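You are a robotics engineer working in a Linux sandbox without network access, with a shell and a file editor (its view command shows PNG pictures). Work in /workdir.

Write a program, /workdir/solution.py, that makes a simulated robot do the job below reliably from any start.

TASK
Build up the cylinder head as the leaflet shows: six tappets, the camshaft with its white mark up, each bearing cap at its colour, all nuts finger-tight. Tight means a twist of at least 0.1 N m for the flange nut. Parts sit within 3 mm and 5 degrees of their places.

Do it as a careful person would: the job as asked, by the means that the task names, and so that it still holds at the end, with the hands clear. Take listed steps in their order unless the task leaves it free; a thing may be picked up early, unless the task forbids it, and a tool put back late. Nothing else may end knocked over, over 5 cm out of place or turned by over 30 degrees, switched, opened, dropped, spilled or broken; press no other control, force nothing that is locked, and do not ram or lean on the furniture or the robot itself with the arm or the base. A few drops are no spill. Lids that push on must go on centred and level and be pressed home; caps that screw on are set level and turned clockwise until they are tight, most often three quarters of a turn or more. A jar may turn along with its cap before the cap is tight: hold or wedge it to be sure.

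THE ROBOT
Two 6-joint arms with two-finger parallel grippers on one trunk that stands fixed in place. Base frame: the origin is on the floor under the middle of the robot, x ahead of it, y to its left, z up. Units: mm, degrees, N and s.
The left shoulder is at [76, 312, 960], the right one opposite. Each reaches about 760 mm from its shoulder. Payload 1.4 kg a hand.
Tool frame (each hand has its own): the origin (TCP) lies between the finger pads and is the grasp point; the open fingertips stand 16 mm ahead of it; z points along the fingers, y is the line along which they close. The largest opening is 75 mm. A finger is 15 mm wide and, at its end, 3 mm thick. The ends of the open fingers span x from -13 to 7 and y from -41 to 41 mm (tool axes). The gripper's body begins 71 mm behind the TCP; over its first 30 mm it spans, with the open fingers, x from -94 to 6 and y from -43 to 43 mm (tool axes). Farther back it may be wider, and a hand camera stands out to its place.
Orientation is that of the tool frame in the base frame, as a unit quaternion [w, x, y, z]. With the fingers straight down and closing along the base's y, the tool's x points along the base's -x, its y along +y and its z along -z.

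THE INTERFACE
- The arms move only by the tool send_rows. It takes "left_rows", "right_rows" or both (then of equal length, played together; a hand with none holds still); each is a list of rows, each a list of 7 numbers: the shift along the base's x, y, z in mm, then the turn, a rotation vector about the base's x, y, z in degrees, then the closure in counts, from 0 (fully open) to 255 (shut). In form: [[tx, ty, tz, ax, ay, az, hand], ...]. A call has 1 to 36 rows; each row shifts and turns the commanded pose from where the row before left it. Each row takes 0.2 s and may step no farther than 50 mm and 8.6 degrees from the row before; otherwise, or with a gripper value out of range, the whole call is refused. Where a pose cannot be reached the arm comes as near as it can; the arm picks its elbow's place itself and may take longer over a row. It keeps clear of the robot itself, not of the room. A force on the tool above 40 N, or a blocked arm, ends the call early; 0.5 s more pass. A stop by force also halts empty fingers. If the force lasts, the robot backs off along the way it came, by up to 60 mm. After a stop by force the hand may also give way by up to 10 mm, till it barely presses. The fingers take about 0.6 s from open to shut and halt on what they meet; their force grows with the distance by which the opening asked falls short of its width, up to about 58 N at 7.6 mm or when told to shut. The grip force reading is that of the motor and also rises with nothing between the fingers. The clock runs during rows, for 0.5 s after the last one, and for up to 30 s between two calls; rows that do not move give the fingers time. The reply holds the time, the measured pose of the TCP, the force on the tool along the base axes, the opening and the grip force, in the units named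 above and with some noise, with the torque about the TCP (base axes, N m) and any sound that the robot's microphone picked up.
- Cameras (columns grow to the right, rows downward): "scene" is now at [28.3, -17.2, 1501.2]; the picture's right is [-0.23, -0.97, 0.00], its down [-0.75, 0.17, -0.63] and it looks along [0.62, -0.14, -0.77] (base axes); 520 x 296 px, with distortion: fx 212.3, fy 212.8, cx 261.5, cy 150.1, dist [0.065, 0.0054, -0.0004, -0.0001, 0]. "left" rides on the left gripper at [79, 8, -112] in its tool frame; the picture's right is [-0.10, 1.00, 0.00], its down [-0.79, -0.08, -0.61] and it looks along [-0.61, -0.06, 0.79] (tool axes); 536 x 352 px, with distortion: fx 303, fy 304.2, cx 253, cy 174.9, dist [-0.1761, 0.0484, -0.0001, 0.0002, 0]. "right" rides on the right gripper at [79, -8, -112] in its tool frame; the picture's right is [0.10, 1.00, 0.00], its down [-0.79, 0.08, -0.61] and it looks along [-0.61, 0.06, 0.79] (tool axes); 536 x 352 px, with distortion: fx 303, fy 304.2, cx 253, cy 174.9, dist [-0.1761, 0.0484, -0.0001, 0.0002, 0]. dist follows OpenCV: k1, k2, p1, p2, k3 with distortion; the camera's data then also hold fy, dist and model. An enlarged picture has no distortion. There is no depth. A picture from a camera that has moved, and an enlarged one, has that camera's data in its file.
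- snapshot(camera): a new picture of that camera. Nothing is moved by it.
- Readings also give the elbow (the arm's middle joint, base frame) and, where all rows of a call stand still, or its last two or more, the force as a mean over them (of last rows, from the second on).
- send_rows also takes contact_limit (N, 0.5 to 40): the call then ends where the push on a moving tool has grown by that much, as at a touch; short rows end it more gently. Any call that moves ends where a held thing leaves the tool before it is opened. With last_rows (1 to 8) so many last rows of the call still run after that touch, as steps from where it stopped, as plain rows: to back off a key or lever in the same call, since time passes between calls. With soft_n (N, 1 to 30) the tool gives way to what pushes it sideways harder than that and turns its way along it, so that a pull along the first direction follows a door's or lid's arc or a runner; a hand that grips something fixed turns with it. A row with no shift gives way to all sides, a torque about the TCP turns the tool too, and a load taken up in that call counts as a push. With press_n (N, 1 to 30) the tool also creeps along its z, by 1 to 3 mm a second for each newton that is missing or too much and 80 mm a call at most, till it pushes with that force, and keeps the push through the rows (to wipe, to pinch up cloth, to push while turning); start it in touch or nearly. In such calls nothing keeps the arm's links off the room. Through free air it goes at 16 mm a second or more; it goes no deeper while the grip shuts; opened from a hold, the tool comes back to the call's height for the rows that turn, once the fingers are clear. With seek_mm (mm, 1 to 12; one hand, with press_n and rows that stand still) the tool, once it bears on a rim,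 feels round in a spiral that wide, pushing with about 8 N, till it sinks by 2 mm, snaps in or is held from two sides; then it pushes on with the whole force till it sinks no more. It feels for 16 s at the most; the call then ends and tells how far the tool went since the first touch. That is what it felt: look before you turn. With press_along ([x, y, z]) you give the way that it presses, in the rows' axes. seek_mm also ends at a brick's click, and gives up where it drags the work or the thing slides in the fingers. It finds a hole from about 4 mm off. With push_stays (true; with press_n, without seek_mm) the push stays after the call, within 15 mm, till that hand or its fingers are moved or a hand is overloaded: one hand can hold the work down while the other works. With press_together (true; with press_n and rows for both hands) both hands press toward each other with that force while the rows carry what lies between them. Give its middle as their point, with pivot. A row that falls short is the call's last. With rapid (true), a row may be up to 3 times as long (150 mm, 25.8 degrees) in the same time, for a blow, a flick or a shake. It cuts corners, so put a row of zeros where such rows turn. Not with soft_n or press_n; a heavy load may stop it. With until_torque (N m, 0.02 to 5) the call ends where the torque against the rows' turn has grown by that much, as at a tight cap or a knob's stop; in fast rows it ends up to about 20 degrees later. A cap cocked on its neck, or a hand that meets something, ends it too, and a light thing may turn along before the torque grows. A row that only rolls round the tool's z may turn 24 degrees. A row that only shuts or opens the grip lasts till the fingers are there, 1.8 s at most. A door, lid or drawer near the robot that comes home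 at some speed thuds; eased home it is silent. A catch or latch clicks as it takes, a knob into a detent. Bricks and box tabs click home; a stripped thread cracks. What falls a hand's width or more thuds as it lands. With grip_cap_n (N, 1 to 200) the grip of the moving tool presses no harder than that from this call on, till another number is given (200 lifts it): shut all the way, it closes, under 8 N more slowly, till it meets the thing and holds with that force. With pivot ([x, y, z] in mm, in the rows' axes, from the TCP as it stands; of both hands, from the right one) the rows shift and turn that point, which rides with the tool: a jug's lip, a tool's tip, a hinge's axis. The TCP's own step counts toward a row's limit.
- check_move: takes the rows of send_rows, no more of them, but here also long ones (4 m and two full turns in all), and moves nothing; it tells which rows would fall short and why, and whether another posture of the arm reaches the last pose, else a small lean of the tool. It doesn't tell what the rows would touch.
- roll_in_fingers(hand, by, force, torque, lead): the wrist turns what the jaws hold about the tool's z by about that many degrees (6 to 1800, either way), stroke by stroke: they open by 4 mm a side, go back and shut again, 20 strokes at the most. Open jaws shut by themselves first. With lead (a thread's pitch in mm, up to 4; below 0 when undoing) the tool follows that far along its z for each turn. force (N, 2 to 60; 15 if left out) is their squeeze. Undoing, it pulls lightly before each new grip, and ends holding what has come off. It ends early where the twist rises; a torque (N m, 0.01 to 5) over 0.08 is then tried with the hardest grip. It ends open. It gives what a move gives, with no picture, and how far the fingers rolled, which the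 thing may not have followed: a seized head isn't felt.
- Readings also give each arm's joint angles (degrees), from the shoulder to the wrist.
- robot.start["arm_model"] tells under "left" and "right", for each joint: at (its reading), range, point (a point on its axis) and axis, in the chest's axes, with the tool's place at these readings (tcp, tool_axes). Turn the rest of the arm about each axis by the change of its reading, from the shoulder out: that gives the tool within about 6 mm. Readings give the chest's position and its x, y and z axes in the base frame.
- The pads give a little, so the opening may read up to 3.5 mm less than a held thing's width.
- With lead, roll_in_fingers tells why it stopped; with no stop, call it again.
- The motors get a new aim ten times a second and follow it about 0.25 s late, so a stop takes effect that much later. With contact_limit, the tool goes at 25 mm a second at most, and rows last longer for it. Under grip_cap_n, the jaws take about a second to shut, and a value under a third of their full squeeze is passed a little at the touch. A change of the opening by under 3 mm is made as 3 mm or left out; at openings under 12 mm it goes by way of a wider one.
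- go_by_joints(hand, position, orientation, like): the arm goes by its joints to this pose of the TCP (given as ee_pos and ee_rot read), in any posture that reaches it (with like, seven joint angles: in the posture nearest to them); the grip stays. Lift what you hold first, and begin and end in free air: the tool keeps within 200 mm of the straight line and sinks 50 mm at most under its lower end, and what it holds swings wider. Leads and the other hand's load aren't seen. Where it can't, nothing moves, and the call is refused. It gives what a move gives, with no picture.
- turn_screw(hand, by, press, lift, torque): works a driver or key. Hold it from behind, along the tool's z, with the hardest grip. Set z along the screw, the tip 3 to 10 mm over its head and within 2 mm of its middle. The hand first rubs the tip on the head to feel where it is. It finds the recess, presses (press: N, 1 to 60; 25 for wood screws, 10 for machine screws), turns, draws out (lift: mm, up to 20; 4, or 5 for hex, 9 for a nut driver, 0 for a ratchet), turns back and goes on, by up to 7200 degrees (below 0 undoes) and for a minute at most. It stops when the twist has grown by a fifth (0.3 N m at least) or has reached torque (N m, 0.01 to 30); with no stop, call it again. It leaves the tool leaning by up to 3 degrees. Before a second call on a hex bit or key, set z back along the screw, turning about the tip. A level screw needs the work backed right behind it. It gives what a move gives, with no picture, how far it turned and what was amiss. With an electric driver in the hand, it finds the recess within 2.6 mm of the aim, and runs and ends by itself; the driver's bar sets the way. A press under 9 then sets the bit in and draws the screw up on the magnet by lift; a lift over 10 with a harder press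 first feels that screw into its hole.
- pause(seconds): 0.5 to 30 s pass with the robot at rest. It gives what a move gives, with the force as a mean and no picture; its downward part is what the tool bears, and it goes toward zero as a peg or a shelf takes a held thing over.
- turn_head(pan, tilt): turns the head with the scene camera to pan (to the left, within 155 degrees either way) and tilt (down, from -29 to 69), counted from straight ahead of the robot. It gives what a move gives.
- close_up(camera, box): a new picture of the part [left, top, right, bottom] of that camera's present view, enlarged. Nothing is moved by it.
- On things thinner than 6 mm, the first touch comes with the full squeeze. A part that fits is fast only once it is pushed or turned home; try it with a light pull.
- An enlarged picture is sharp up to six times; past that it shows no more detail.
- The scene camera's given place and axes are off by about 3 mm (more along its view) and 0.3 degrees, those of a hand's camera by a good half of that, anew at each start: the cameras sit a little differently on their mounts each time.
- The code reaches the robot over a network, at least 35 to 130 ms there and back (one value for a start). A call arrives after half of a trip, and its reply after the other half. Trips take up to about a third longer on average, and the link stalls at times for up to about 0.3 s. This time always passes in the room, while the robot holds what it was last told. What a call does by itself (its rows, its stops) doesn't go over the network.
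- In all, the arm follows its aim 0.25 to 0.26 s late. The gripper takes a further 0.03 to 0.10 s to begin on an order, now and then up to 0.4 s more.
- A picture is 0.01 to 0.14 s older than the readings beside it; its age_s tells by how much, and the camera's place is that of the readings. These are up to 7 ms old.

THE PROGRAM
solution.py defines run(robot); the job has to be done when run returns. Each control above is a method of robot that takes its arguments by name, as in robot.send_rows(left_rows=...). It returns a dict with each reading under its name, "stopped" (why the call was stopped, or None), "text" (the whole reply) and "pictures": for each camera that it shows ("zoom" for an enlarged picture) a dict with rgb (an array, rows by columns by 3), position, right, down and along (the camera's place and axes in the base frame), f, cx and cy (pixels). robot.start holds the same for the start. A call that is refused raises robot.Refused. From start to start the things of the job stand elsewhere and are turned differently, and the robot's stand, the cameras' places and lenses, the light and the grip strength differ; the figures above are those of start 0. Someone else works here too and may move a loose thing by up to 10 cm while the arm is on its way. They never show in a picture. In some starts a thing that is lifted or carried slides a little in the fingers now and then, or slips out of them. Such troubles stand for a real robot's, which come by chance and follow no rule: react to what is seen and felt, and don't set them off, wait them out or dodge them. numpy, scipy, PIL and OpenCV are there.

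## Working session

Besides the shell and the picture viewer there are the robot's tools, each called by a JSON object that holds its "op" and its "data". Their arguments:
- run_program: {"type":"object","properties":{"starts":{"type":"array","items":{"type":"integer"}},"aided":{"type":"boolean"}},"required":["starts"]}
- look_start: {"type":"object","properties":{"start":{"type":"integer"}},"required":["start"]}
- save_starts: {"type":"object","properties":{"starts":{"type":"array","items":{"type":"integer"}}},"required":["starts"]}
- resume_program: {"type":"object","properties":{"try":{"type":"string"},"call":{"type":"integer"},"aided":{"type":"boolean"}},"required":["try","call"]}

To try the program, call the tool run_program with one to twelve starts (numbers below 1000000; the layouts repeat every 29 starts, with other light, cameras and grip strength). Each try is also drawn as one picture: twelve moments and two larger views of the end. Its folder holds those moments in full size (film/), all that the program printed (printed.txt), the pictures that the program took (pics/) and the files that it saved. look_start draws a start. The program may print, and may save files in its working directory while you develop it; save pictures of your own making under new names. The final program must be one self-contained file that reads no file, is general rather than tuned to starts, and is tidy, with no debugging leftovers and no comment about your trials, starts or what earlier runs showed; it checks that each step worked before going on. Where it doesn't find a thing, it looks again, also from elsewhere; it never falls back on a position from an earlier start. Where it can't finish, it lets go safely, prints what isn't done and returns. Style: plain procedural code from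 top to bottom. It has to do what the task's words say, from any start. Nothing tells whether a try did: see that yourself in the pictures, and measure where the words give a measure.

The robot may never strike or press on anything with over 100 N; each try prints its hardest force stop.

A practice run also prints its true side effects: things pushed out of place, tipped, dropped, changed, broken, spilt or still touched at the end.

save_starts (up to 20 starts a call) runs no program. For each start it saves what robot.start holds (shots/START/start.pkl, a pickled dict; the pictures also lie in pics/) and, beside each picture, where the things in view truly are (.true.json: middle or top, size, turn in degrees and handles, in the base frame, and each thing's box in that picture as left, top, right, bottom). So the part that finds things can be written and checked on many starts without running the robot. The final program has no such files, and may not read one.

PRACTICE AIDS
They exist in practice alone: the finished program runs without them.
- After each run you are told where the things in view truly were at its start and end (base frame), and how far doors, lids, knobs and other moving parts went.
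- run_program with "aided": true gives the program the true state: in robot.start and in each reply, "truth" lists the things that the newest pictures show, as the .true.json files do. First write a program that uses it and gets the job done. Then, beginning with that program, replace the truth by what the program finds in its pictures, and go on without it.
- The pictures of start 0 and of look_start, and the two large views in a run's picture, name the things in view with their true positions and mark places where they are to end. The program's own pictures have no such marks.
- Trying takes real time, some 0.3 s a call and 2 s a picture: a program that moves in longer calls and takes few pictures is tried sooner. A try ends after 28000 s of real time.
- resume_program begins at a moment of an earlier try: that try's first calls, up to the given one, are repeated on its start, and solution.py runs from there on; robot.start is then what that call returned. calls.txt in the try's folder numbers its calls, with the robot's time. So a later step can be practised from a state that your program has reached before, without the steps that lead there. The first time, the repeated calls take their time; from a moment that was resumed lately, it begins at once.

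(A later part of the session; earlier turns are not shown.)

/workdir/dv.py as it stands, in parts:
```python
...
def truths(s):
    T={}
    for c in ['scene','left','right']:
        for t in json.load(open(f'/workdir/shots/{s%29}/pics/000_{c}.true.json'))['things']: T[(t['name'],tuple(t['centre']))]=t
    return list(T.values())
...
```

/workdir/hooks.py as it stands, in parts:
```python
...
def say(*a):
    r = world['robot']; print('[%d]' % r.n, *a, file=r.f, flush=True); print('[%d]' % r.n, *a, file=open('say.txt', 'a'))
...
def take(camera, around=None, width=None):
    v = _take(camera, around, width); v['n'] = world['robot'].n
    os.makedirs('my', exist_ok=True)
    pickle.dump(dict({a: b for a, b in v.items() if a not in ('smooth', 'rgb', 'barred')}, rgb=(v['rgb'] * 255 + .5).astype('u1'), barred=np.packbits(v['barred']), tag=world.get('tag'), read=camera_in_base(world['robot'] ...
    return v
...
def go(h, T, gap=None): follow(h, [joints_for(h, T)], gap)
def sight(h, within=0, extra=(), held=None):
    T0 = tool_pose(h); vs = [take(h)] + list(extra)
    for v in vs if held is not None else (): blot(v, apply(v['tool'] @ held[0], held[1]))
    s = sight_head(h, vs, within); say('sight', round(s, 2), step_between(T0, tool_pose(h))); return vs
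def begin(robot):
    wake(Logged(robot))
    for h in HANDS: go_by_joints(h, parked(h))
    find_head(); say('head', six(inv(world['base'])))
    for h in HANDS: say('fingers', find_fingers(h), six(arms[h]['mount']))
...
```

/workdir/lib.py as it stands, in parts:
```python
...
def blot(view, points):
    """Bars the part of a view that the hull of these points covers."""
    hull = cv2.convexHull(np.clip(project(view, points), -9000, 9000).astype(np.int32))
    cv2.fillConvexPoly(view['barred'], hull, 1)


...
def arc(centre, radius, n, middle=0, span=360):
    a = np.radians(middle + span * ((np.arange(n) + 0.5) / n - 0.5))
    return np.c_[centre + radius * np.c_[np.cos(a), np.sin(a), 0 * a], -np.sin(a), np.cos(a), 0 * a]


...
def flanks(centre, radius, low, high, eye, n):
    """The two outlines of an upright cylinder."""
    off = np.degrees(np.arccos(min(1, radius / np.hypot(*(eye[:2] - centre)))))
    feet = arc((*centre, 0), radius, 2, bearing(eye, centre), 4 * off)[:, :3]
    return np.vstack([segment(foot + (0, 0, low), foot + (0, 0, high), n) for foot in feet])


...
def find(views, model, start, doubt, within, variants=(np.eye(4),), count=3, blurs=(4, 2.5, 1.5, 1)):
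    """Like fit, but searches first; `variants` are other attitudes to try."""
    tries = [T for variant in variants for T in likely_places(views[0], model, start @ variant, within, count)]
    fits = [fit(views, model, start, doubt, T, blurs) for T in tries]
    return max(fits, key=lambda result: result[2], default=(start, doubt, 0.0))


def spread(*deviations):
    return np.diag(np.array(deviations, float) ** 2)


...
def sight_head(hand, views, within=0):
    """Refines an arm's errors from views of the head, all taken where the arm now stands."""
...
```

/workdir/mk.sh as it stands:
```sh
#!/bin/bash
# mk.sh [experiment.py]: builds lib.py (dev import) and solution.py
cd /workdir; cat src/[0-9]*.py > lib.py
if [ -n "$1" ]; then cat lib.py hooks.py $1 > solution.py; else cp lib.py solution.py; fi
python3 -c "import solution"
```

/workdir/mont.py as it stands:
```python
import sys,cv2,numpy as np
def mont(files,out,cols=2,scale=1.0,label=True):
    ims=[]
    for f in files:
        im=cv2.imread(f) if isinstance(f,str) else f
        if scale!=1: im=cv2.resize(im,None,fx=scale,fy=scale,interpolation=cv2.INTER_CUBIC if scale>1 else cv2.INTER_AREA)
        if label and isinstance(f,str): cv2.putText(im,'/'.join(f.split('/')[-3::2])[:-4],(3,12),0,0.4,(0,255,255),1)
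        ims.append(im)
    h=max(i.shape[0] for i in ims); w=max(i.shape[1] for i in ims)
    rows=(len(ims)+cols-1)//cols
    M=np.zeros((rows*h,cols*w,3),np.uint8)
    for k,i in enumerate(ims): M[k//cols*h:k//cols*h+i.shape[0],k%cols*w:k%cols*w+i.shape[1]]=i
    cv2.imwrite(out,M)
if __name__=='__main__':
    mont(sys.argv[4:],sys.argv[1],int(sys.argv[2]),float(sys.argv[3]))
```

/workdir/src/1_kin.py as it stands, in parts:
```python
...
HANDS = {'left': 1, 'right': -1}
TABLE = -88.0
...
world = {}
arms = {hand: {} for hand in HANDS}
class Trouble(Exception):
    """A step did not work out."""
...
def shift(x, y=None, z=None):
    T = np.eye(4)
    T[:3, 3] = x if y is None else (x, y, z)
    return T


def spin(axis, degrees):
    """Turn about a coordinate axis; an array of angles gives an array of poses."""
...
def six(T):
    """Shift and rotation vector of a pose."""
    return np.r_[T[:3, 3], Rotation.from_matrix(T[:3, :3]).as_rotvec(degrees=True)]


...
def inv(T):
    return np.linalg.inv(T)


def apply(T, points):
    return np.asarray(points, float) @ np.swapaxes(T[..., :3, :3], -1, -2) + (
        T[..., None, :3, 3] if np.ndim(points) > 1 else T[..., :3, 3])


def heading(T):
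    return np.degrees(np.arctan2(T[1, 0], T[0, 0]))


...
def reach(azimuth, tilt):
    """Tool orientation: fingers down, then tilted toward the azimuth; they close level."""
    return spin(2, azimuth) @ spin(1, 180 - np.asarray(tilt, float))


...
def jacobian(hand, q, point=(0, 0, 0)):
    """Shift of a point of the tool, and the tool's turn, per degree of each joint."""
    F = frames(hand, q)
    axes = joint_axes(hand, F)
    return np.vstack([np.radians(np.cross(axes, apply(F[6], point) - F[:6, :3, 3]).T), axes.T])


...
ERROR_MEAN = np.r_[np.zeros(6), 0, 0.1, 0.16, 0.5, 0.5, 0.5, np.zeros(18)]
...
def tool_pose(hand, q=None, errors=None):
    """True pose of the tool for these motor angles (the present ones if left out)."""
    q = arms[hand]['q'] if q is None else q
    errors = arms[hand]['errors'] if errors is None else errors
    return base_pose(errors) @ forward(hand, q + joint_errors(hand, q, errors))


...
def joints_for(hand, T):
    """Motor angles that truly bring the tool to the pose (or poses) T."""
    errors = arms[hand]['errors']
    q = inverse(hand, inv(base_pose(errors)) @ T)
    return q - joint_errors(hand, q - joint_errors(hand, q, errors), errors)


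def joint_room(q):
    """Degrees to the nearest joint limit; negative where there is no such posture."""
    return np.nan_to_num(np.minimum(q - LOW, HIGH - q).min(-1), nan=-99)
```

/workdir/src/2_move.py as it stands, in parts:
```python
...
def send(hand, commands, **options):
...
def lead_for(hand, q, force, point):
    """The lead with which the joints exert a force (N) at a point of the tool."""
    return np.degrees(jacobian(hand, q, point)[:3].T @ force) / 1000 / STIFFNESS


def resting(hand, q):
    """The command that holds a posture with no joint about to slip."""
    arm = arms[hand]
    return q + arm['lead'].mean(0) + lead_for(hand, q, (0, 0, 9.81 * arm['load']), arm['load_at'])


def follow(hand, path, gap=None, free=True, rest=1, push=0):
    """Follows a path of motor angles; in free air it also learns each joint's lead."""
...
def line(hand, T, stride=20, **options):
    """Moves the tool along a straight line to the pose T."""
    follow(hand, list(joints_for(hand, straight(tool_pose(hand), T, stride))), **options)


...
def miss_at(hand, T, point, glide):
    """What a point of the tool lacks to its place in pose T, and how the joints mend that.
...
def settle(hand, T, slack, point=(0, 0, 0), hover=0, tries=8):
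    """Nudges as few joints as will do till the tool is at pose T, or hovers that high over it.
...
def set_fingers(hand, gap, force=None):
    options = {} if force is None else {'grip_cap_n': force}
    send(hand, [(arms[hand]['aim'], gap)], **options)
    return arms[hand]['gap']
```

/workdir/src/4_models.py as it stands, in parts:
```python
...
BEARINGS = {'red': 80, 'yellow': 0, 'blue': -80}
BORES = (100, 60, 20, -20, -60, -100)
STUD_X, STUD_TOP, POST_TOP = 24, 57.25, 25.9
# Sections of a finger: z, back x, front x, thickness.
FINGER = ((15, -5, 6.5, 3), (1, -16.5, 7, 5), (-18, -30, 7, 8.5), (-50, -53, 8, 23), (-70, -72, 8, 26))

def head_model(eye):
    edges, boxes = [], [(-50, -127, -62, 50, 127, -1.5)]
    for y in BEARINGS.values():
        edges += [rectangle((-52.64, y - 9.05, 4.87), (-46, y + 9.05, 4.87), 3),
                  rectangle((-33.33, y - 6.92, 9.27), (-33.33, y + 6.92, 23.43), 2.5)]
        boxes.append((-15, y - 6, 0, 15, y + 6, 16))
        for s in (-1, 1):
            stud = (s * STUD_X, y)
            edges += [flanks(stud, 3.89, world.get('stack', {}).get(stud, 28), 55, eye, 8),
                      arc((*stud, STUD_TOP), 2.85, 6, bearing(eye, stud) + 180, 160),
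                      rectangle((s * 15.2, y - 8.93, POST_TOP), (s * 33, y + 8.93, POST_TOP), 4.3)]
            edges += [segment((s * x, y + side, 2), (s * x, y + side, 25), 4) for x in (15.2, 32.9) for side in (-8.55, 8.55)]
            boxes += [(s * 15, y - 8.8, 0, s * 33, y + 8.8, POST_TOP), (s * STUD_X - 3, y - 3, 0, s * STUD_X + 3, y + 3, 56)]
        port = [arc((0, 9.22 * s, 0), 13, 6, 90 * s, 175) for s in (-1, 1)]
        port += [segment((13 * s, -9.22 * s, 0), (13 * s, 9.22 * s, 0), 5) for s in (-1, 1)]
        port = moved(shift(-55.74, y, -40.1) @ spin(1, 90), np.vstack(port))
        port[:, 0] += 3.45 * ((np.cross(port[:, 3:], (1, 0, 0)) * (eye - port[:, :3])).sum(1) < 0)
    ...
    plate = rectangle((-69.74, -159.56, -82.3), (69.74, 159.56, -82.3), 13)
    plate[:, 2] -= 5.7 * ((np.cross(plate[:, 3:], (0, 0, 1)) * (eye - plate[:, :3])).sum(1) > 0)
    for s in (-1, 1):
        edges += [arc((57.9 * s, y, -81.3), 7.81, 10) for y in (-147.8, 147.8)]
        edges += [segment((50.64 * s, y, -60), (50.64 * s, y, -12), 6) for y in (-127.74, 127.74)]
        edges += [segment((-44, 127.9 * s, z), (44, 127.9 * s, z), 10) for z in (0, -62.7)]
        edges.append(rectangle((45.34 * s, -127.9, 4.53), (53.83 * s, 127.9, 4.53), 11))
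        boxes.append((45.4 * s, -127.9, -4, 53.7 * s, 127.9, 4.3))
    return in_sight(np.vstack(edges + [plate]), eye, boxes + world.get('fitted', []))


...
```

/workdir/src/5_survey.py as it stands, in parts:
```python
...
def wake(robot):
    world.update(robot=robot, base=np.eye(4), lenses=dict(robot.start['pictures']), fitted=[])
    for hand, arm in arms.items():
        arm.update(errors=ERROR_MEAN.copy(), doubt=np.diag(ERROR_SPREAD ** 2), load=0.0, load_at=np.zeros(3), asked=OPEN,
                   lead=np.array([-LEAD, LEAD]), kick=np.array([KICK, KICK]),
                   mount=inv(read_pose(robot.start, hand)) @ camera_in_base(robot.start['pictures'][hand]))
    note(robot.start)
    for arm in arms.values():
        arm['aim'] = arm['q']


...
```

View /workdir/tmp/a.png

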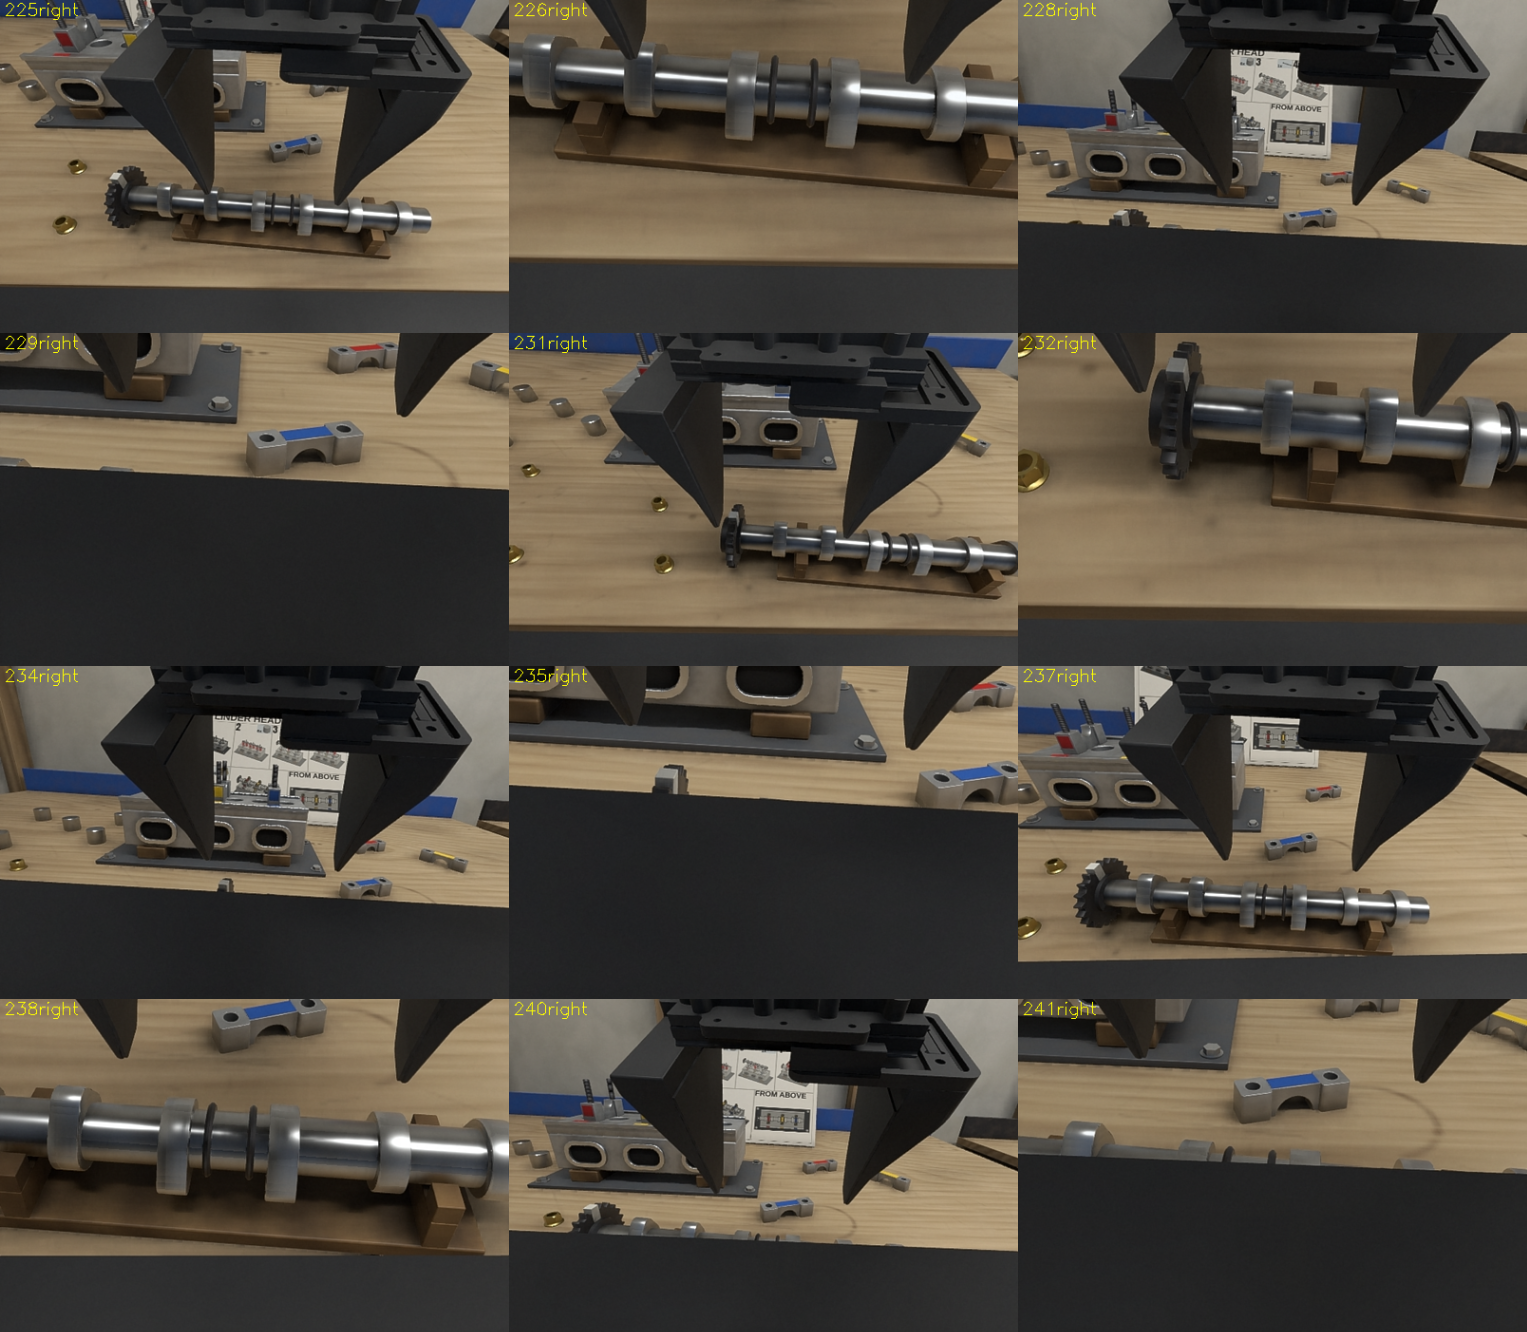

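```bash
cd /workdir && python3 - <<'E'
s=open('src/4_models.py').read()
s=s.replace("FINGER = ((15, -5, 6.5, 3), (1, -16.5, 7, 5), (-18, -30, 7, 8.5), (-50, -53, 8, 23), (-70, -72, 8, 26))",
"""FINGER = ((15, -5.4, 6, 3), (4, -15.2, 6, 4.1), (-6, -24.1, 6, 5.9), (-14, -31.3, 6, 8.2), (-28, -43.7, 6.5, 13.9),
          (-50, -62, 8, 22), (-70, -80, 8, 26))""")
s=s.replace("boxes + world.get('fitted', []))","boxes + fitted_boxes())")
s=s.replace("flanks(stud, 3.89, world.get('stack', {}).get(stud, 28), 55, eye, 8)","flanks(stud, 3.89, 28, 55, eye, 8)")
s+='''

def camshaft_model(eye):
    return np.zeros((0, 6))


# A solid is an upright block with rounded corners: x, y, half length, half width, radius, bottom, top.
HEAD_SOLIDS = [(0, 0, 54, 128, 0, TABLE, 1), (0, 0, 70, 160, 0, TABLE, -76)] + [
    (49.6 * s, 0, 4.3, 128, 0, 0, 4.6) for s in (-1, 1)] + [
    (x * s, y, *shape) for y in BEARINGS.values() for s in (-1, 1) for x, *shape in (
        (STUD_X, 0, 0, 3.9, 0, STUD_TOP), (STUD_X, 8.9, 8.9, 0, 0, POST_TOP), (12, 3, 6, 0, 0, POST_TOP), (4.5, 4.5, 6, 0, 0, 18))]
KINDS = {
    'tappet': dict(model=tappet_model, width=26, opening=48, kg=0.05, solids=[(0, 0, 0, 0, 13, 0, 24)]),
    'nut': dict(model=nut_model, width=13, opening=34, kg=0.01, solids=[(0, 0, 0, 0, 8.5, 0, 3), (0, 0, 0, 0, 7, 0, 11)]),
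    'cap': dict(model=cap_model, width=12, opening=40, kg=0.04,
                solids=[(0, 0, 15, 6, 0, 0, 18), (24, 0, 9, 9, 0, 0, 18), (-24, 0, 9, 9, 0, 0, 18)]),
    'camshaft': dict(model=camshaft_model, width=22, opening=56, kg=0.8,
                     solids=[(0, 14, 11, 136, 0, -11, 11), (0, 141, 27.5, 9, 0, -27.5, 27.5)]
                     + [(0, y, 16, 6, 0, -16, 18) for y in BORES]),
}


def fitted_boxes():
    """Boxes round the parts that already sit on the head."""
    return [(*(part['pose'][:3, 3] + (x - a - r, y - b - r, bottom)), *(part['pose'][:3, 3] + (x + a + r, y + b + r, top)))
            for part in world['parts'] if part['state'] == 'fitted' for x, y, a, b, r, bottom, top in KINDS[part['kind']]['solids']]


def hulls(kind, margin=0.0):
    """For each solid of a part, points on its outline."""
    return [np.vstack([arc((x + i * a, y + j * b, z), r + margin, 12 if r else 4)[:, :3]
                       for i in (-1, 1) for j in (-1, 1) for z in (bottom - margin, top + margin)])
            for x, y, a, b, r, bottom, top in KINDS[kind]['solids']]
'''
open('src/4_models.py','w').write(s)
s=open('src/5_survey.py').read()
s=s.replace("fitted=[])","parts=[], fixtures=[])").replace("load=0.0, load_at","part=None, load=0.0, load_at")
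open('src/5_survey.py','w').write(s)
s=open('dv.py').read()
if "world.update" not in s: s+="world.update(parts=[],fixtures=[])\n"
open('dv.py','w').write(s)
E
cat > src/6_plan.py <<'E'


# ---------------------------------------------------------------- keeping clear

def block(a, b, spacing):
    """Points on the faces of the box with these opposite corners."""
    grid = np.stack(np.meshgrid(*[np.linspace(p, q, int(abs(p - q) / spacing) + 2) for p, q in zip(a, b)], indexing='ij'), -1)
    on_face = np.ones(grid.shape[:3], bool)
    on_face[1:-1, 1:-1, 1:-1] = False
    return grid[on_face]


def finger_points(gap, spacing):
    rows = []
    for z in np.r_[np.arange(15, -20, -spacing), np.arange(-20, -71, -2 * spacing)]:
        back, front, thick = (np.interp(-z, [-section[0] for section in FINGER], [section[k] for section in FINGER]) for k in (1, 2, 3))
        step = spacing * (1 if z > -20 else 2)
        rows += [block((back, gap / 2 + y, z), (front, gap / 2 + y, z), wide)[::4] for y, wide in ((thick, step), (0, 2 * step))]
    return np.vstack(rows + [row * (1, -1, 1) for row in rows])


BODY = np.vstack([block((-94, -52, -101), (8, 52, -68), 14), block((-84, -40, -205), (-4, 40, -101), 25),
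                  block((0, -18, -140), (70, 18, -112), 16),
                  apply(shift(79, 0, -112) @ spin(1, -37.6), block((-22, -30, -24), (22, 30, 2), 13))])


def obstacles(without=None):
    """Everything that stands about, as pairs of a pose and a solid."""
    things = [(np.eye(4), HEAD_SOLIDS)] + world['fixtures']
    things += [(part['pose'], KINDS[part['kind']]['solids']) for part in world['parts']
               if part is not without and part['state'] != 'held']
    return [(T, solid) for T, solids in things for solid in solids]


def clearance(points, around):
    """For each set of points, its least distance (up to 30 mm) from the obstacles."""
    points = points.astype(np.float32)
    room = np.full(len(points), 30, np.float32)
    low, high = points.min(0), points.max(0)
    for T, (x, y, a, b, radius, bottom, top) in around:
        centre = apply(T, (x, y, top)).astype(np.float32)
        extent = np.abs(T[:2, :2]) @ (a, b) + radius + 30
        near = (low[:, 2] < centre[2] + 30) & (low[:, :2] < centre[:2] + extent).all(1) & (high[:, :2] > centre[:2] - extent).all(1)
        if near.any():
            local = points[:, near] - centre
            flat = np.maximum(np.abs(local[..., :2] @ T[:2, :2].astype(np.float32)) - np.float32((a, b)), 0)
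            room = np.minimum(room, np.maximum(np.hypot(flat[..., 0], flat[..., 1]) - radius, local[..., 2]).min(1))
    return room


def hand_room(poses, gap, around, spacing):
    """Clearance of the hand at these tool poses. The fingertips may come near the table."""
    body = apply(poses, BODY)
    room = np.minimum(clearance(body, around), body[..., 2].min(1) - TABLE) - 3
    fingers = apply(poses[room > 0], finger_points(gap, spacing))
    if len(fingers):
        room[room > 0] = np.min([room[room > 0], clearance(fingers, around), 8 * (fingers[..., 2].min(1) - TABLE)], 0)
    return room


def rising(hand, q):
    """Postures ever higher than q: straight up while the arm is long enough, then by the shoulder."""
    path = [q]
    for _ in range(12):
        up = joints_for(hand, shift(0, 0, 20) @ tool_pose(hand, path[-1]))
        path.append(up if joint_room(up) > 3 else path[-1] - (0, 2.5, 0, 0, 0, 0))
    return path


def travel(hand, goal, gap=None):
    """Goes to a posture by the lowest way that is well clear of everything."""
    arm, around = arms[hand], obstacles()
    up, down = rising(hand, arm['q']), rising(hand, goal)
    best = (-np.inf,)
    for a, b in sorted(itertools.product((0, 1, 2, 4, 6, 9, 12), repeat=2), key=sum):
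        poses = tool_pose(hand, np.linspace(up[a], down[b], int(np.abs(up[a] - down[b]).max() / 2.5) + 2))
        room = hand_room(poses, max(arm['gap'], gap or 0), around, 8).min()
        if arm['part']:
            load = apply(poses @ arm['held'], np.vstack(hulls(arm['part']['kind'])))
            room = min(room, clearance(load, around).min(), load[..., 2].min() - TABLE)
        best = max(best, (room, a, b))
        if room > 20:
            break
    room, a, b = best
    if room < 3:
        raise Trouble('the %s hand has no clear way' % hand)
    if a:
        follow(hand, up[1:a + 1], rest=0)
    follow(hand, down[b::-1], gap)


# ---------------------------------------------------------------- choosing grips

def pinch(lowest, tilt, turn=0):
    """Tool pose that puts the fingertips over a point, their lowest corner at this height."""
    t = np.radians(tilt)
    return shift(0, 0, lowest + 5.6 * (np.cos(t) + abs(np.sin(t)))) @ reach(turn, tilt) @ shift(-0.3, 0, -9.4)


def grips(kind):
    """Ways to hold a part: the tool's pose in its frame, how deep it is guided in, and a cost."""
    tilts = range(-25, 60, 5)
    if kind == 'tappet':
        return [(pinch(lowest, tilt), sink, cost + abs(tilt - 10) / 25) for tilt in tilts
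                for lowest, sink, cost in ((13, 7, 0), (16, 4, 5), (18, 1, 11), (18, -2, 20))]
    if kind == 'nut':
        return [(pinch(4, tilt), 2, abs(tilt - 10) / 8) for tilt in tilts]
    if kind == 'cap':
        return [(shift(np.clip((tilt - 21) / 6, -4, 3), 0, 0) @ pinch(9, tilt), 22, abs(tilt - 10) / 12) for tilt in tilts]
    return [(shift(0, 40, 0) @ spin(1, lean) @ pinch(-7, tilt, turn), 0, abs(tilt - 20) / 12 + abs(lean) / 12)
            for tilt in range(-10, 45, 10) for lean in range(-50, 51, 10) for turn in (-90, 90)]


def pose_costs(hand, poses, gap, around, spacing, rise):
    """How awkward tool poses are, by the joints' and the hand's room; inf where they can't be had."""
    cost = np.full(poses.shape[:-2], np.inf)
    joints = np.minimum(joint_room(joints_for(hand, poses)), joint_room(joints_for(hand, shift(0, 0, rise) @ poses)) + 3)
    if (joints > 5).any():
        room = hand_room(poses[joints > 5], gap, around, spacing)
        cost[joints > 5] = np.where(room > 0.5, 12 / np.maximum(room, 0.5), np.inf) + 40 / joints[joints > 5]
    return cost


def turns_of(kind, on_table):
    """Turns about its upright axis that leave a part's place the same, with their costs."""
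    if kind == 'camshaft':
        return np.zeros(1), np.zeros(1)
    if kind == 'cap':
        askew = np.array((0, -15, 15, -30, 30) if on_table else (0,))
        return np.r_[askew, askew + 180], np.tile(np.abs(askew) / 4, 2)
    turns = np.arange(0, 360, 10 if on_table or kind == 'nut' else 5)
    return turns, 0 * turns


def grip_costs(hand, part, T, on_table):
    """For each grip, its least cost with the part at pose T, and the part's pose for that."""
    kind, ways = KINDS[part['kind']], grips(part['kind'])
    turns, extra = turns_of(part['kind'], on_table)
    poses = np.array([shift(0, 0, 0 if on_table else -sink) @ T @ spin(2, turns) @ grip for grip, sink, _ in ways])
    if on_table:
        cost = pose_costs(hand, poses, kind['opening'], obstacles(part), 6, 25) + extra
    else:
        cost = pose_costs(hand, poses, kind['width'], obstacles(part), 2, 20) + [[way[2]] for way in ways]
    return cost.min(1), T @ spin(2, turns[cost.argmin(1)])
E
cat > tmp/feas.py <<'E'
from dv import *
import time,sys
HEADS=[(636,-50),(537,-103),(480,0),(528,-5),(528,45),(572,-5),(578,5),(525,-105),(470,-50),(480,-50),(480,0),(480,-160),(525,3),(478,-50),(472,-48),(575,-50),(475,-50),(525,-97),(478,0),(528,-50),(430,-103),(530,100),(522,5),(523,-100),(478,-50),(478,-47),(525,-100),(527,57),(480,-155)]
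def setup(s):
    world['base']=shift(-HEADS[s][0]+3,-HEADS[s][1],-828); world['parts']=[]
    world['fixtures']=[(world['base'],[(0,0,150,500,0,0,895),(60,300,0,0,60,0,1000),(60,-300,0,0,60,0,1000)])]
    for h,a in arms.items(): a.update(errors=ERROR_MEAN*0,load=0,part=None)
    for t in truths(s):
        k=[k for k in ('camshaft','tappet','nut','cap') if k in t['name']]
        if k:
            k=k[0]; p=apply(world['base'],t['centre']); world['parts'].append(dict(kind=k,name=t['name'],state='loose',pose=shift(p[0],p[1],TABLE+35*(k=='camshaft'))@spin(2,t['yaw']+{'cap':90,'camshaft':90}.get(k,0))@shift(0,-14*(k=='camshaft'),0)))
def tilt_of(T): return round(np.degrees(np.arctan2(-T[2,0],-T[2,2])))
if __name__=='__main__':
  for s in (2,3,5,0,11,21):
    setup(s); part=dict(kind='tappet'); G=grips('tappet'); print('start',s,HEADS[s]); t0=time.time()
    for h in HANDS:
        out=[]
        for y in BORES:
            c,T=grip_costs(h,part,shift(0,y,0),False); k=c.argmin()
            out.append('%4.1f az%4d t%3d s%2d'%(c[k],heading(T[k]),tilt_of(G[k][0]),G[k][1]) if c[k]<99 else ' '*20)
        print(' ',h[0],' | '.join(out))
  print(time.time()-t0,len(finger_points(26,2)),len(finger_points(26,6)),len(BODY))
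E
./mk.sh && ./py tmp/feas.py
```

```text
start 2 (480, 0)
  l  6.2 az -90 t 45 s 7 |  5.8 az -90 t  5 s 7 |  6.3 az -90 t 45 s 7 | 29.4 az -64 t 20 s-2 | 12.9 az  70 t-25 s 7 | 34.0 az -75 t 40 s-2
  r 34.0 az  75 t 40 s-2 | 12.9 az -69 t-25 s 7 | 29.4 az  65 t 20 s-2 |  6.3 az  90 t 45 s 7 |  5.8 az  90 t  5 s 7 |  6.2 az  90 t 45 s 7
start 3 (528, -5)
  l  6.3 az -90 t 45 s 7 | 29.6 az -64 t 20 s-2 |  6.4 az -90 t 45 s 7 | 32.1 az   0 t 30 s-2 | 32.1 az -59 t 50 s-2 | 35.5 az  -5 t 50 s-2
  r 35.4 az   5 t 50 s-2 | 32.0 az  59 t 50 s-2 | 31.8 az   0 t 30 s-2 |  6.4 az  90 t 45 s 7 | 29.4 az  65 t 20 s-2 |  6.3 az  90 t 45 s 7
start 5 (572, -5)
  l  6.8 az -90 t 55 s 7 | 31.6 az   0 t 30 s-2 | 10.2 az -85 t 45 s 7 | 35.1 az  -5 t 40 s-2 | 32.3 az -59 t 50 s-2 | 37.2 az  -5 t 50 s-2
  r 36.3 az   5 t 50 s-2 | 32.3 az  59 t 50 s-2 | 35.0 az   5 t 40 s-2 | 10.0 az  85 t 45 s 7 | 31.5 az   0 t 25 s-2 |  6.8 az  90 t 55 s 7
start 0 (636, -50)
  l 13.7 az -69 t 55 s 7 | 35.6 az  -5 t 50 s-2 | 30.6 az -64 t 55 s-2 | 44.1 az -30 t 50 s-2 |                      |                     
  r 41.9 az  29 t 50 s-2 | 33.7 az  59 t 50 s-2 | 35.4 az   5 t 50 s-2 | 20.1 az  70 t 50 s 4 | 34.8 az   5 t 40 s-2 | 13.5 az  70 t 55 s 7
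start 11 (480, -160)
  l  6.1 az -90 t 45 s 7 | 34.0 az -75 t 40 s-2 |  7.0 az -90 t 45 s 7 | 36.7 az -75 t 45 s-2 | 33.0 az -59 t 50 s-2 |                     
  r  5.8 az  90 t  5 s 7 |  7.4 az -85 t  0 s 7 |  4.7 az  90 t  0 s 7 |  5.1 az -90 t  0 s 7 |  4.3 az  90 t  0 s 7 |  4.2 az -90 t  0 s 7
start 21 (530, 100)
  l  4.8 az  90 t  0 s 7 |  6.1 az -90 t  5 s 7 |  6.2 az  90 t  0 s 7 | 13.0 az -90 t 15 s 7 | 12.6 az  90 t-10 s 7 | 31.3 az   0 t 25 s-2
  r                      | 32.7 az  59 t 50 s-2 | 35.8 az   5 t 50 s-2 |  8.3 az  90 t 45 s 7 | 34.2 az  75 t 40 s-2 |  6.3 az  90 t 45 s 7
8.971296787261963 1534 220 500
```

```bash
cd /workdir && python3 - <<'E'
s=open('src/6_plan.py').read()
s=s.replace("tilts = range(-25, 60, 5)","tilts = (-20, -10, 0, 10, 20, 30, 38, 45, 50, 55)")
s=s.replace("((13, 7, 0), (16, 4, 5), (18, 1, 11), (18, -2, 20))","((13, 7, 0), (16, 4, 4), (18, 1, 11))")
a=s.index('def turns_of')
s=s[:a]+'''def attitudes(kind, on_table):
    """Turns under which a part may be taken, or put into its place, with their costs."""
    if kind == 'camshaft':
        ways = [(0, 0, 0)]
    elif kind == 'cap':
        ways = [(end + askew, 0, abs(askew) / 4) for end in (0, 180) for askew in ((0, -15, 15, -30, 30) if on_table else (0,))]
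    else:
        leans = (0, -4, 4) if kind == 'tappet' and not on_table else (0,)
        ways = [(turn, lean, abs(lean) / 2) for turn in range(0, 360, 10) for lean in leans]
    turn, lean, cost = np.array(ways, float).T
    return spin(2, turn) @ spin(0, lean), cost


def grip_costs(hand, part, T, on_table):
    """For each grip, its least cost with the part at pose T, and the part's pose for that."""
    kind, ways = KINDS[part['kind']], grips(part['kind'])
    turns, extra = attitudes(part['kind'], on_table)
    poses = np.array([shift(0, 0, 0 if on_table else -sink) @ T @ turns @ grip for grip, sink, _ in ways])
    if on_table:
        cost = pose_costs(hand, poses, kind['opening'], obstacles(part), 6, 25) + extra
    else:
        cost = pose_costs(hand, poses, kind['width'], obstacles(part), 2, 20) + extra + [[way[2]] for way in ways]
    return cost.min(1), T @ turns[cost.argmin(1)]
'''
open('src/6_plan.py','w').write(s)
E
cat > src/7_handle.py <<'E'


# ---------------------------------------------------------------- taking and placing

def held_pose(hand):
    return tool_pose(hand) @ arms[hand]['held']


def middle(part, T=None):
    return apply(part['pose'] if T is None else T, (0, 0, KINDS[part['kind']]['solids'][0][6] / 2))


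def look_at(hand, part, within):
    """Finds a loose part again with the hand's camera; True if it is there."""
    view = take(hand, middle(part), 70 + 2 * within)
    T, _, support = find([view], KINDS[part['kind']]['model'], part['pose'], spread(within, within, 2, 0.5, 0.5, 5), within)
    if support > 0.35:
        part['pose'] = T
    return support > 0.35


def look_at_load(hand, view, doubt=0.7):
    """Measures how the part sits in the fingers."""
    arm = arms[hand]
    T, _, support = find([view], KINDS[arm['part']['kind']]['model'], view['tool'] @ arm['held'],
                         spread(doubt, doubt, doubt, doubt, doubt, 0.1), 3)
    if support > 0.3:
        arm['held'] = inv(view['tool']) @ T
    return support > 0.3


def look_at_work(hand, around, wide=False):
    """Sights the head round a point, and with it the part in the fingers."""
    arm = arms[hand]
    views = [take(hand, around, 100)] + [take(hand) for _ in range(wide)]
    if arm['part']:
        look_at_load(hand, views[0])
        for view, hull in itertools.product(views, hulls(arm['part']['kind'], 1)):
            blot(view, apply(held_pose(hand), hull))
    return sight_head(hand, views[::-1], 5 * wide)


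def hold(hand, part):
    kind = KINDS[part['kind']] if part else dict(kg=0)
    arms[hand].update(part=part, load=kind['kg'])


def pick(hand, part, grip):
    """Takes a part off the table. `grip` is the tool's pose in the part's frame."""
    arm, kind = arms[hand], KINDS[part['kind']]
    travel(hand, joints_for(hand, shift(0, 0, 30) @ part['pose'] @ grip), kind['opening'])
    if not look_at(hand, part, 12):
        raise Trouble('the %s is not where it was' % part['name'])
    line(hand, part['pose'] @ grip, 10)
    look_at(hand, part, 3)
    settle(hand, part['pose'] @ grip, (1.5, 1.5, 1.2, 2, 2, 4), (0, 0, 9))
    gap = set_fingers(hand, 0, 40)
    held = inv(tool_pose(hand)) @ part['pose']
    held[1, 3] = 0
    arm.update(held=held, load_at=held[:3, 3])
    part['state'] = 'held'
    hold(hand, part)
    line(hand, shift(0, 0, 25) @ tool_pose(hand))
    look_at_load(hand, take(hand, middle(part, held_pose(hand)), 70), 1.5)


def align(hand, goal, hover):
    """Brings the held part to where the shoulder alone would lower it onto the pose `goal`."""
    arm = arms[hand]
    slack = np.array((0.45, 0.45, 3, 2.5, 2.5, 30))
    for _ in range(5):
        settle(hand, goal @ inv(arm['held']), slack, arm['held'][:3, 3], hover)
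        look_at_work(hand, middle(arm['part'], goal))
        miss = miss_at(hand, goal @ inv(arm['held']), arm['held'][:3, 3], True)[0] + (0, 0, hover, 0, 0, 0)
        if np.linalg.norm(miss / slack) < 1.4:
            return True
    return False


def land(hand, height):
    """Lowers the held part toward a height by the shoulder alone; the other joints stay stuck."""
    arm = arms[hand]
    rate = jacobian(hand, arm['q'], arm['held'][:3, 3])[2, 1]
    change = np.eye(6)[1] * (height - held_pose(hand)[2, 3]) / rate
    follow(hand, [arm['q'] + change * k / 4 for k in range(1, 5)], free=False, rest=2)


def work_in(hand, T, force, sway):
    """Bears down toward tool pose T while the wrist sways, so that the part finds its way."""
    arm = arms[hand]
    q = joints_for(hand, T)
    centre = resting(hand, q) + lead_for(hand, q, (0, 0, -force), arm['held'][:3, 3] if arm['part'] else (0, 0, 12))
    centre[1] += (arm['lead'][1, 1] - arm['lead'][0, 1]) / 2
    turns = np.radians(np.arange(0, 720, 60))
    commands = [centre + sway * np.array((0, 0, 0, np.cos(a), np.sin(a), 0)) for a in turns] + [centre] * 2
    send(hand, [(command, arm['asked']) for command in commands])


def let_go(hand, by=5):
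    arm = arms[hand]
    part = arm['part']
    part['pose'] = held_pose(hand)
    follow(hand, [arm['q']], free=False, rest=0)
    hold(hand, None)
    gap = KINDS[part['kind']]['width'] + by
    send(hand, [(arm['aim'], gap)] * 3 + [(resting(hand, arm['q']), gap)])
    return part
E
cat >> hooks.py <<'E'
def aided_parts():
    take('scene'); world['parts'] = []
    world['fixtures'] = [(world['base'], [(0, 0, 150, 500, 0, 0, 895), (60, 300, 0, 0, 60, 0, 1000), (60, -300, 0, 0, 60, 0, 1000)]), (shift(160, 0, 0), [(0, 0, 25, 200, 0, -88, 220)])]
    for t in world['robot'].last['truth']:
        k = [k for k in ('camshaft', 'tappet', 'nut', 'cap') if k in t['name']]
        if k:
            k = k[0]; p = apply(world['base'], t['centre'])
            world['parts'].append(dict(kind=k, name=t['name'], state='loose', pose=shift(p[0], p[1], TABLE + 35 * (k == 'camshaft')) @ spin(2, {'cap': 90 + t['yaw'], 'camshaft': 90 + t['yaw']}.get(k, 0)) @ shift(0, -14 * (k == 'camshaft'), 0)))
def traced(name, show):
    f = globals()[name]
    def g(*a, **k):
        world['tag'] = name; r = f(*a, **k); say(name, *show(r, *a)); return r
    globals()[name] = g
def hp(h): return six(held_pose(h)) if arms[h]['part'] else six(tool_pose(h))[:3]
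traced('look_at', lambda r, h, p, w: (r, six(p['pose'])))
traced('look_at_work', lambda r, h, *a: (round(r, 2), hp(h), arms[h]['held'][:3, 3] if arms[h]['part'] else ''))
traced('settle', lambda r, h, *a: (round(r, 2), hp(h)))
traced('land', lambda r, h, *a: (hp(h), arms[h]['aim'] - arms[h]['q']))
traced('work_in', lambda r, h, *a: (hp(h), arms[h]['aim'] - arms[h]['q']))
traced('set_fingers', lambda r, h, *a: (r,))
traced('pick', lambda r, h, *a: (six(arms[h]['held']),))
def tilt_of(T): return round(np.degrees(np.arctan2(-T[2, 0], -T[2, 2])))
def calibrate(h):
    s = HANDS[h]
    for p, az, tilt, w in (((-70, 70 * s, 110), -25 * s, 25, 45), ((-40, 60 * s, 90), -60 * s, 25, 10)):
        go(h, shift(p) @ reach(az, tilt), 30); sight(h, w)
E
cat > exp_g.py <<'E'
def run(robot):
    begin(robot); h = 'left'; arm = arms[h]; aided_parts(); calibrate(h)
    left = [p for p in world['parts'] if p['kind'] == 'tappet']
    for y, az, tilt, lean, lowest, sink, off in ((100, -90, 45, 0, 13, 7, 0), (60, -90, 10, 0, 13, 7, 0), (20, -40, 30, -4, 16, 4, 0), (-20, -40, 30, -4, 16, 4, 0), (-60, -40, 30, -4, 16, 4, 1), (-100, -40, 38, 0, 18, -3, 0)):
        grip = pinch(lowest, tilt); turns = spin(2, np.arange(0, 360, 10.))
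        costs = [pose_costs(h, p['pose'] @ turns @ grip, 48, obstacles(p), 6, 25) for p in left]
        k = int(np.argmin([c.min() for c in costs])); part = left.pop(k); part['pose'] = part['pose'] @ turns[costs[k].argmin()]
        if lean: lean = max((-4, 4), key=lambda l: hand_room((shift(0, y, -sink) @ spin(2, az) @ spin(0, l) @ grip)[None], 26, obstacles(part), 2)[0])
        goal = shift(0, y + off, 0) @ spin(2, az) @ spin(0, lean)
        say('=== bore', y, 'lean', lean, 'pick cost', costs[k].min(), 'room', hand_room((shift(0, 0, -sink) @ goal @ grip)[None], 26, obstacles(part), 2))
        pick(h, part, grip)
        travel(h, joints_for(h, shift(0, 0, 45) @ goal @ inv(arm['held']))); look_at_work(h, (0, y, 25), True)
        line(h, shift(0, 0, 14) @ goal @ inv(arm['held']), 8); look_at_work(h, (0, y, 12), True)
        for attempt in range(3):
            line(h, shift(0, 0, 6) @ goal @ inv(arm['held']), 5, free=False)
            align(h, goal, 5)
            if sink < 0: break
            land(h, -sink); look_at_work(h, (0, y, 8))
            if held_pose(h)[2, 3] > -sink + 1.5:
                work_in(h, shift(0, 0, -sink) @ goal @ inv(arm['held']), 1.5, 1.5); look_at_work(h, (0, y, 8))
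            if held_pose(h)[2, 3] < -2: break
        let_go(h); take(h, (0, y, 8), 100); part['state'] = 'fitted'; part['pose'] = shift(0, y, -22)
        line(h, shift(0, 0, 45) @ tool_pose(h), 8, free=False); take(h, (0, y, 0), 100)
    take('scene', (0, 0, 0), 300)
E
./mk.sh exp_g.py; ./py tmp/feas.py
```

```text
start 2 (480, 0)
  l  6.2 az -90 t 45 s 7 |  6.4 az -90 t 10 s 7 |  6.3 az -90 t 45 s 7 | 19.6 az -69 t 20 s 1 | 11.7 az  70 t-10 s 7 | 22.1 az -40 t 45 s 1
  r 22.1 az  40 t 45 s 1 | 11.7 az -69 t-10 s 7 | 19.6 az  70 t 20 s 1 |  6.3 az  90 t 45 s 7 |  6.4 az  90 t 10 s 7 |  6.2 az  90 t 45 s 7
start 3 (528, -5)
  l  6.3 az -90 t 45 s 7 | 13.5 az -90 t 10 s 7 |  6.4 az -90 t 45 s 7 | 22.1 az -40 t 45 s 1 | 21.2 az -40 t 45 s 1 | 22.4 az -40 t 45 s 1
  r 22.3 az  40 t 45 s 1 | 21.1 az  40 t 45 s 1 | 22.1 az  40 t 45 s 1 |  6.4 az  90 t 45 s 7 | 11.5 az  90 t 10 s 7 |  6.3 az  90 t 45 s 7
start 5 (572, -5)
  l  6.8 az -90 t 55 s 7 | 22.1 az -40 t 45 s 1 | 12.0 az -90 t 50 s 4 | 22.2 az -40 t 45 s 1 | 21.5 az -40 t 45 s 1 | 23.1 az -40 t 50 s 1
  r 22.8 az  40 t 45 s 1 | 21.4 az  40 t 45 s 1 | 22.2 az  40 t 45 s 1 | 10.8 az  90 t 45 s 7 | 22.1 az  40 t 45 s 1 |  6.8 az  90 t 55 s 7
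start 0 (636, -50)
  l 13.0 az -69 t 55 s 7 | 22.8 az -40 t 45 s 1 | 23.5 az -40 t 50 s 1 | 23.8 az -40 t 55 s 1 |                      |                     
  r 23.6 az  40 t 55 s 1 | 23.0 az  40 t 45 s 1 | 22.6 az  40 t 45 s 1 | 19.1 az  70 t 50 s 4 | 22.3 az  40 t 45 s 1 | 12.7 az  70 t 55 s 7
start 11 (480, -160)
  l  6.1 az -90 t 45 s 7 | 22.1 az -40 t 45 s 1 |  7.0 az -90 t 45 s 7 | 22.7 az -40 t 45 s 1 | 23.5 az -40 t 50 s 1 | 33.3 az -50 t 55 s 1
  r  6.4 az  90 t 10 s 7 |  8.1 az -90 t  0 s 7 |  4.7 az  90 t  0 s 7 |  5.1 az -90 t  0 s 7 |  4.3 az  90 t  0 s 7 |  4.2 az -90 t  0 s 7
start 21 (530, 100)
  l  4.8 az  90 t  0 s 7 |  6.8 az -90 t  0 s 7 |  6.2 az  90 t  0 s 7 | 11.1 az -90 t 10 s 7 | 12.0 az  70 t-10 s 7 | 22.0 az -40 t 45 s 1
  r 24.0 az  40 t 55 s 1 | 22.5 az  40 t 45 s 1 | 22.5 az  40 t 45 s 1 |  8.3 az  90 t 45 s 7 | 22.1 az  40 t 45 s 1 |  6.3 az  90 t 45 s 7
6.614198684692383 1534 220 500
```

{"op": "run_program", "data": {"starts": [2], "aided": true}}

```text
start 2: the program crashed; ended at 37 s after 31 calls; force stops 0; side effects: none; picture: runs/015_start2/film.png
truly, at the start (base frame, mm): bucket tappet middle [380.0, 216.0, 752.0], turned -10.0 degrees; bucket tappet middle [391.0, 313.0, 752.0], turned -40.0 degrees; bucket tappet middle [323.0, 373.0, 752.0], turned 35.0 degrees; bucket tappet middle [429.0, 257.0, 752.0], turned -99.0 degrees; bucket tappet middle [588.0, 260.0, 752.0], turned 17.0 degrees; bucket tappet middle [505.0, 313.0, 752.0], turned 106.0 degrees; camshaft middle [266.0, -230.0, 775.0], turned -97.0 degrees; red-marked bearing cap middle [459.0, -261.0, 749.0], turned -144.0 degrees; yellow-marked bearing cap middle [611.0, -363.0, 749.0], turned 130.0 degrees; blue-marked bearing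 cap middle [535.0, -219.0, 749.0], turned 164.0 degrees; flange nut middle [278.0, 191.0, 745.0], turned -119.0 degrees; flange nut middle [270.0, 261.0, 745.0], turned -46.0 degrees; flange nut middle [250.0, 357.0, 745.0], turned 82.0 degrees; flange nut middle [237.0, 129.0, 745.0], turned -69.0 degrees; flange nut middle [328.0, 210.0, 745.0], turned 6.0 degrees; flange nut middle [302.0, 312.0, 745.0], turned -121.0 degrees
truly, at the end (base frame, mm): bucket tappet middle [380.0, 216.0, 752.0], turned -10.0 degrees; bucket tappet middle [391.0, 313.0, 752.0], turned -40.0 degrees; bucket tappet middle [323.0, 373.0, 752.0], turned 35.0 degrees; bucket tappet middle [429.0, 257.0, 752.0], turned -99.0 degrees; bucket tappet middle [559.0, 147.0, 752.0], turned 172.0 degrees; bucket tappet middle [505.0, 313.0, 752.0], turned 106.0 degrees; camshaft middle [266.0, -230.0, 775.0], turned -97.0 degrees; red-marked bearing cap middle [459.0, -261.0, 749.0], turned -144.0 degrees; yellow-marked bearing cap middle [611.0, -363.0, 749.0], turned 130.0 degrees; blue-marked bearing cap middle [535.0, -219.0, 749.0], turned 164.0 degrees; flange nut middle [278.0, 191.0, 745.0], turned -119.0 degrees; flange nut middle [270.0, 261.0, 745.0], turned -46.0 degrees; flange nut middle [250.0, 357.0, 745.0], turned 82.0 degrees; flange nut middle [237.0, 129.0, 745.0], turned -69.0 degrees; flange nut middle [328.0, 210.0, 745.0], turned 6.0 degrees; flange nut middle [302.0, 312.0, 745.0], turned -121.0 degrees
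Traceback (most recent call last):
  File "solution.py", line 1071, in run
    travel(h, joints_for(h, shift(0, 0, 45) @ goal @ inv(arm['held']))); look_at_work(h, (0, y, 25), True)
    ~~~~~~^^^^^^^^^^^^^^^^^^^^^^^^^^^^^^^^^^^^^^^^^^^^^^^^^^^^^^^^^^^^^
  File "solution.py", line 829, in travel
    follow(hand, down[b::-1], gap)
    ~~~~~~^^^^^^^^^^^^^^^^^^^^^^^^
  File "solution.py", line 271, in follow
    send(hand, [(q, arm['asked'] if gap is None else gap) for q in commands + commands[-1:] * rest])
    ~~~~^^^^^^^^^^^^^^^^^^^^^^^^^^^^^^^^^^^^^^^^^^^^^^^^^^^^^^^^^^^^^^^^^^^^^^^^^^^^^^^^^^^^^^^^^^^^
  File "solution.py", line 248, in send
    raise Trouble('the %s arm was stopped: %s' % (hand, reply['stopped'] or 'out of reach'))
<run_path>.Trouble: the left arm was stopped: stopped in row 8 (left hand): the held thing left the tool; the commanded pose is now the measured one
```

```bash
cd /workdir && cut -c1-170 runs/015_start2/say.txt | head -130; tail -5 runs/015_start2/printed.txt
```

```text
[6] head [478.95   0.01 832.84   0.06  -0.15  -0.32]
[7] fingers True [  80.02    6.5  -113.02  -28.49  -31.28   91.72]
[8] fingers True [  78.47   -7.82 -114.91  -30.49  -27.68   81.1 ]
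[11] sight 0.59 [ 5.95 -2.04 13.   -1.64 -0.98  0.82]
[13] sight 0.6 [0.38 1.74 1.06 0.28 0.12 0.32]
[13] === bore 100 lean 0 pick cost 1.1313877251391864 room [3.11]
[16] look_at True [109.46 261.12 -88.51   0.94   0.01 -40.23]
[18] look_at True [108.11 264.87 -87.86   1.11  -0.22 -34.19]
[26] settle 2.06 [104.56 268.12 -61.53]
[27] set_fingers 24.8
[29] pick [  14.97    0.26   21.67   -3.19 -134.53    2.85]
    send(hand, [(q, arm['asked'] if gap is None else gap) for q in commands + commands[-1:] * rest])
    ~~~~^^^^^^^^^^^^^^^^^^^^^^^^^^^^^^^^^^^^^^^^^^^^^^^^^^^^^^^^^^^^^^^^^^^^^^^^^^^^^^^^^^^^^^^^^^^^
  File "solution.py", line 248, in send
    raise Trouble('the %s arm was stopped: %s' % (hand, reply['stopped'] or 'out of reach'))
<run_path>.Trouble: the left arm was stopped: stopped in row 8 (left hand): the held thing left the tool; the commanded pose is now the measured one
```

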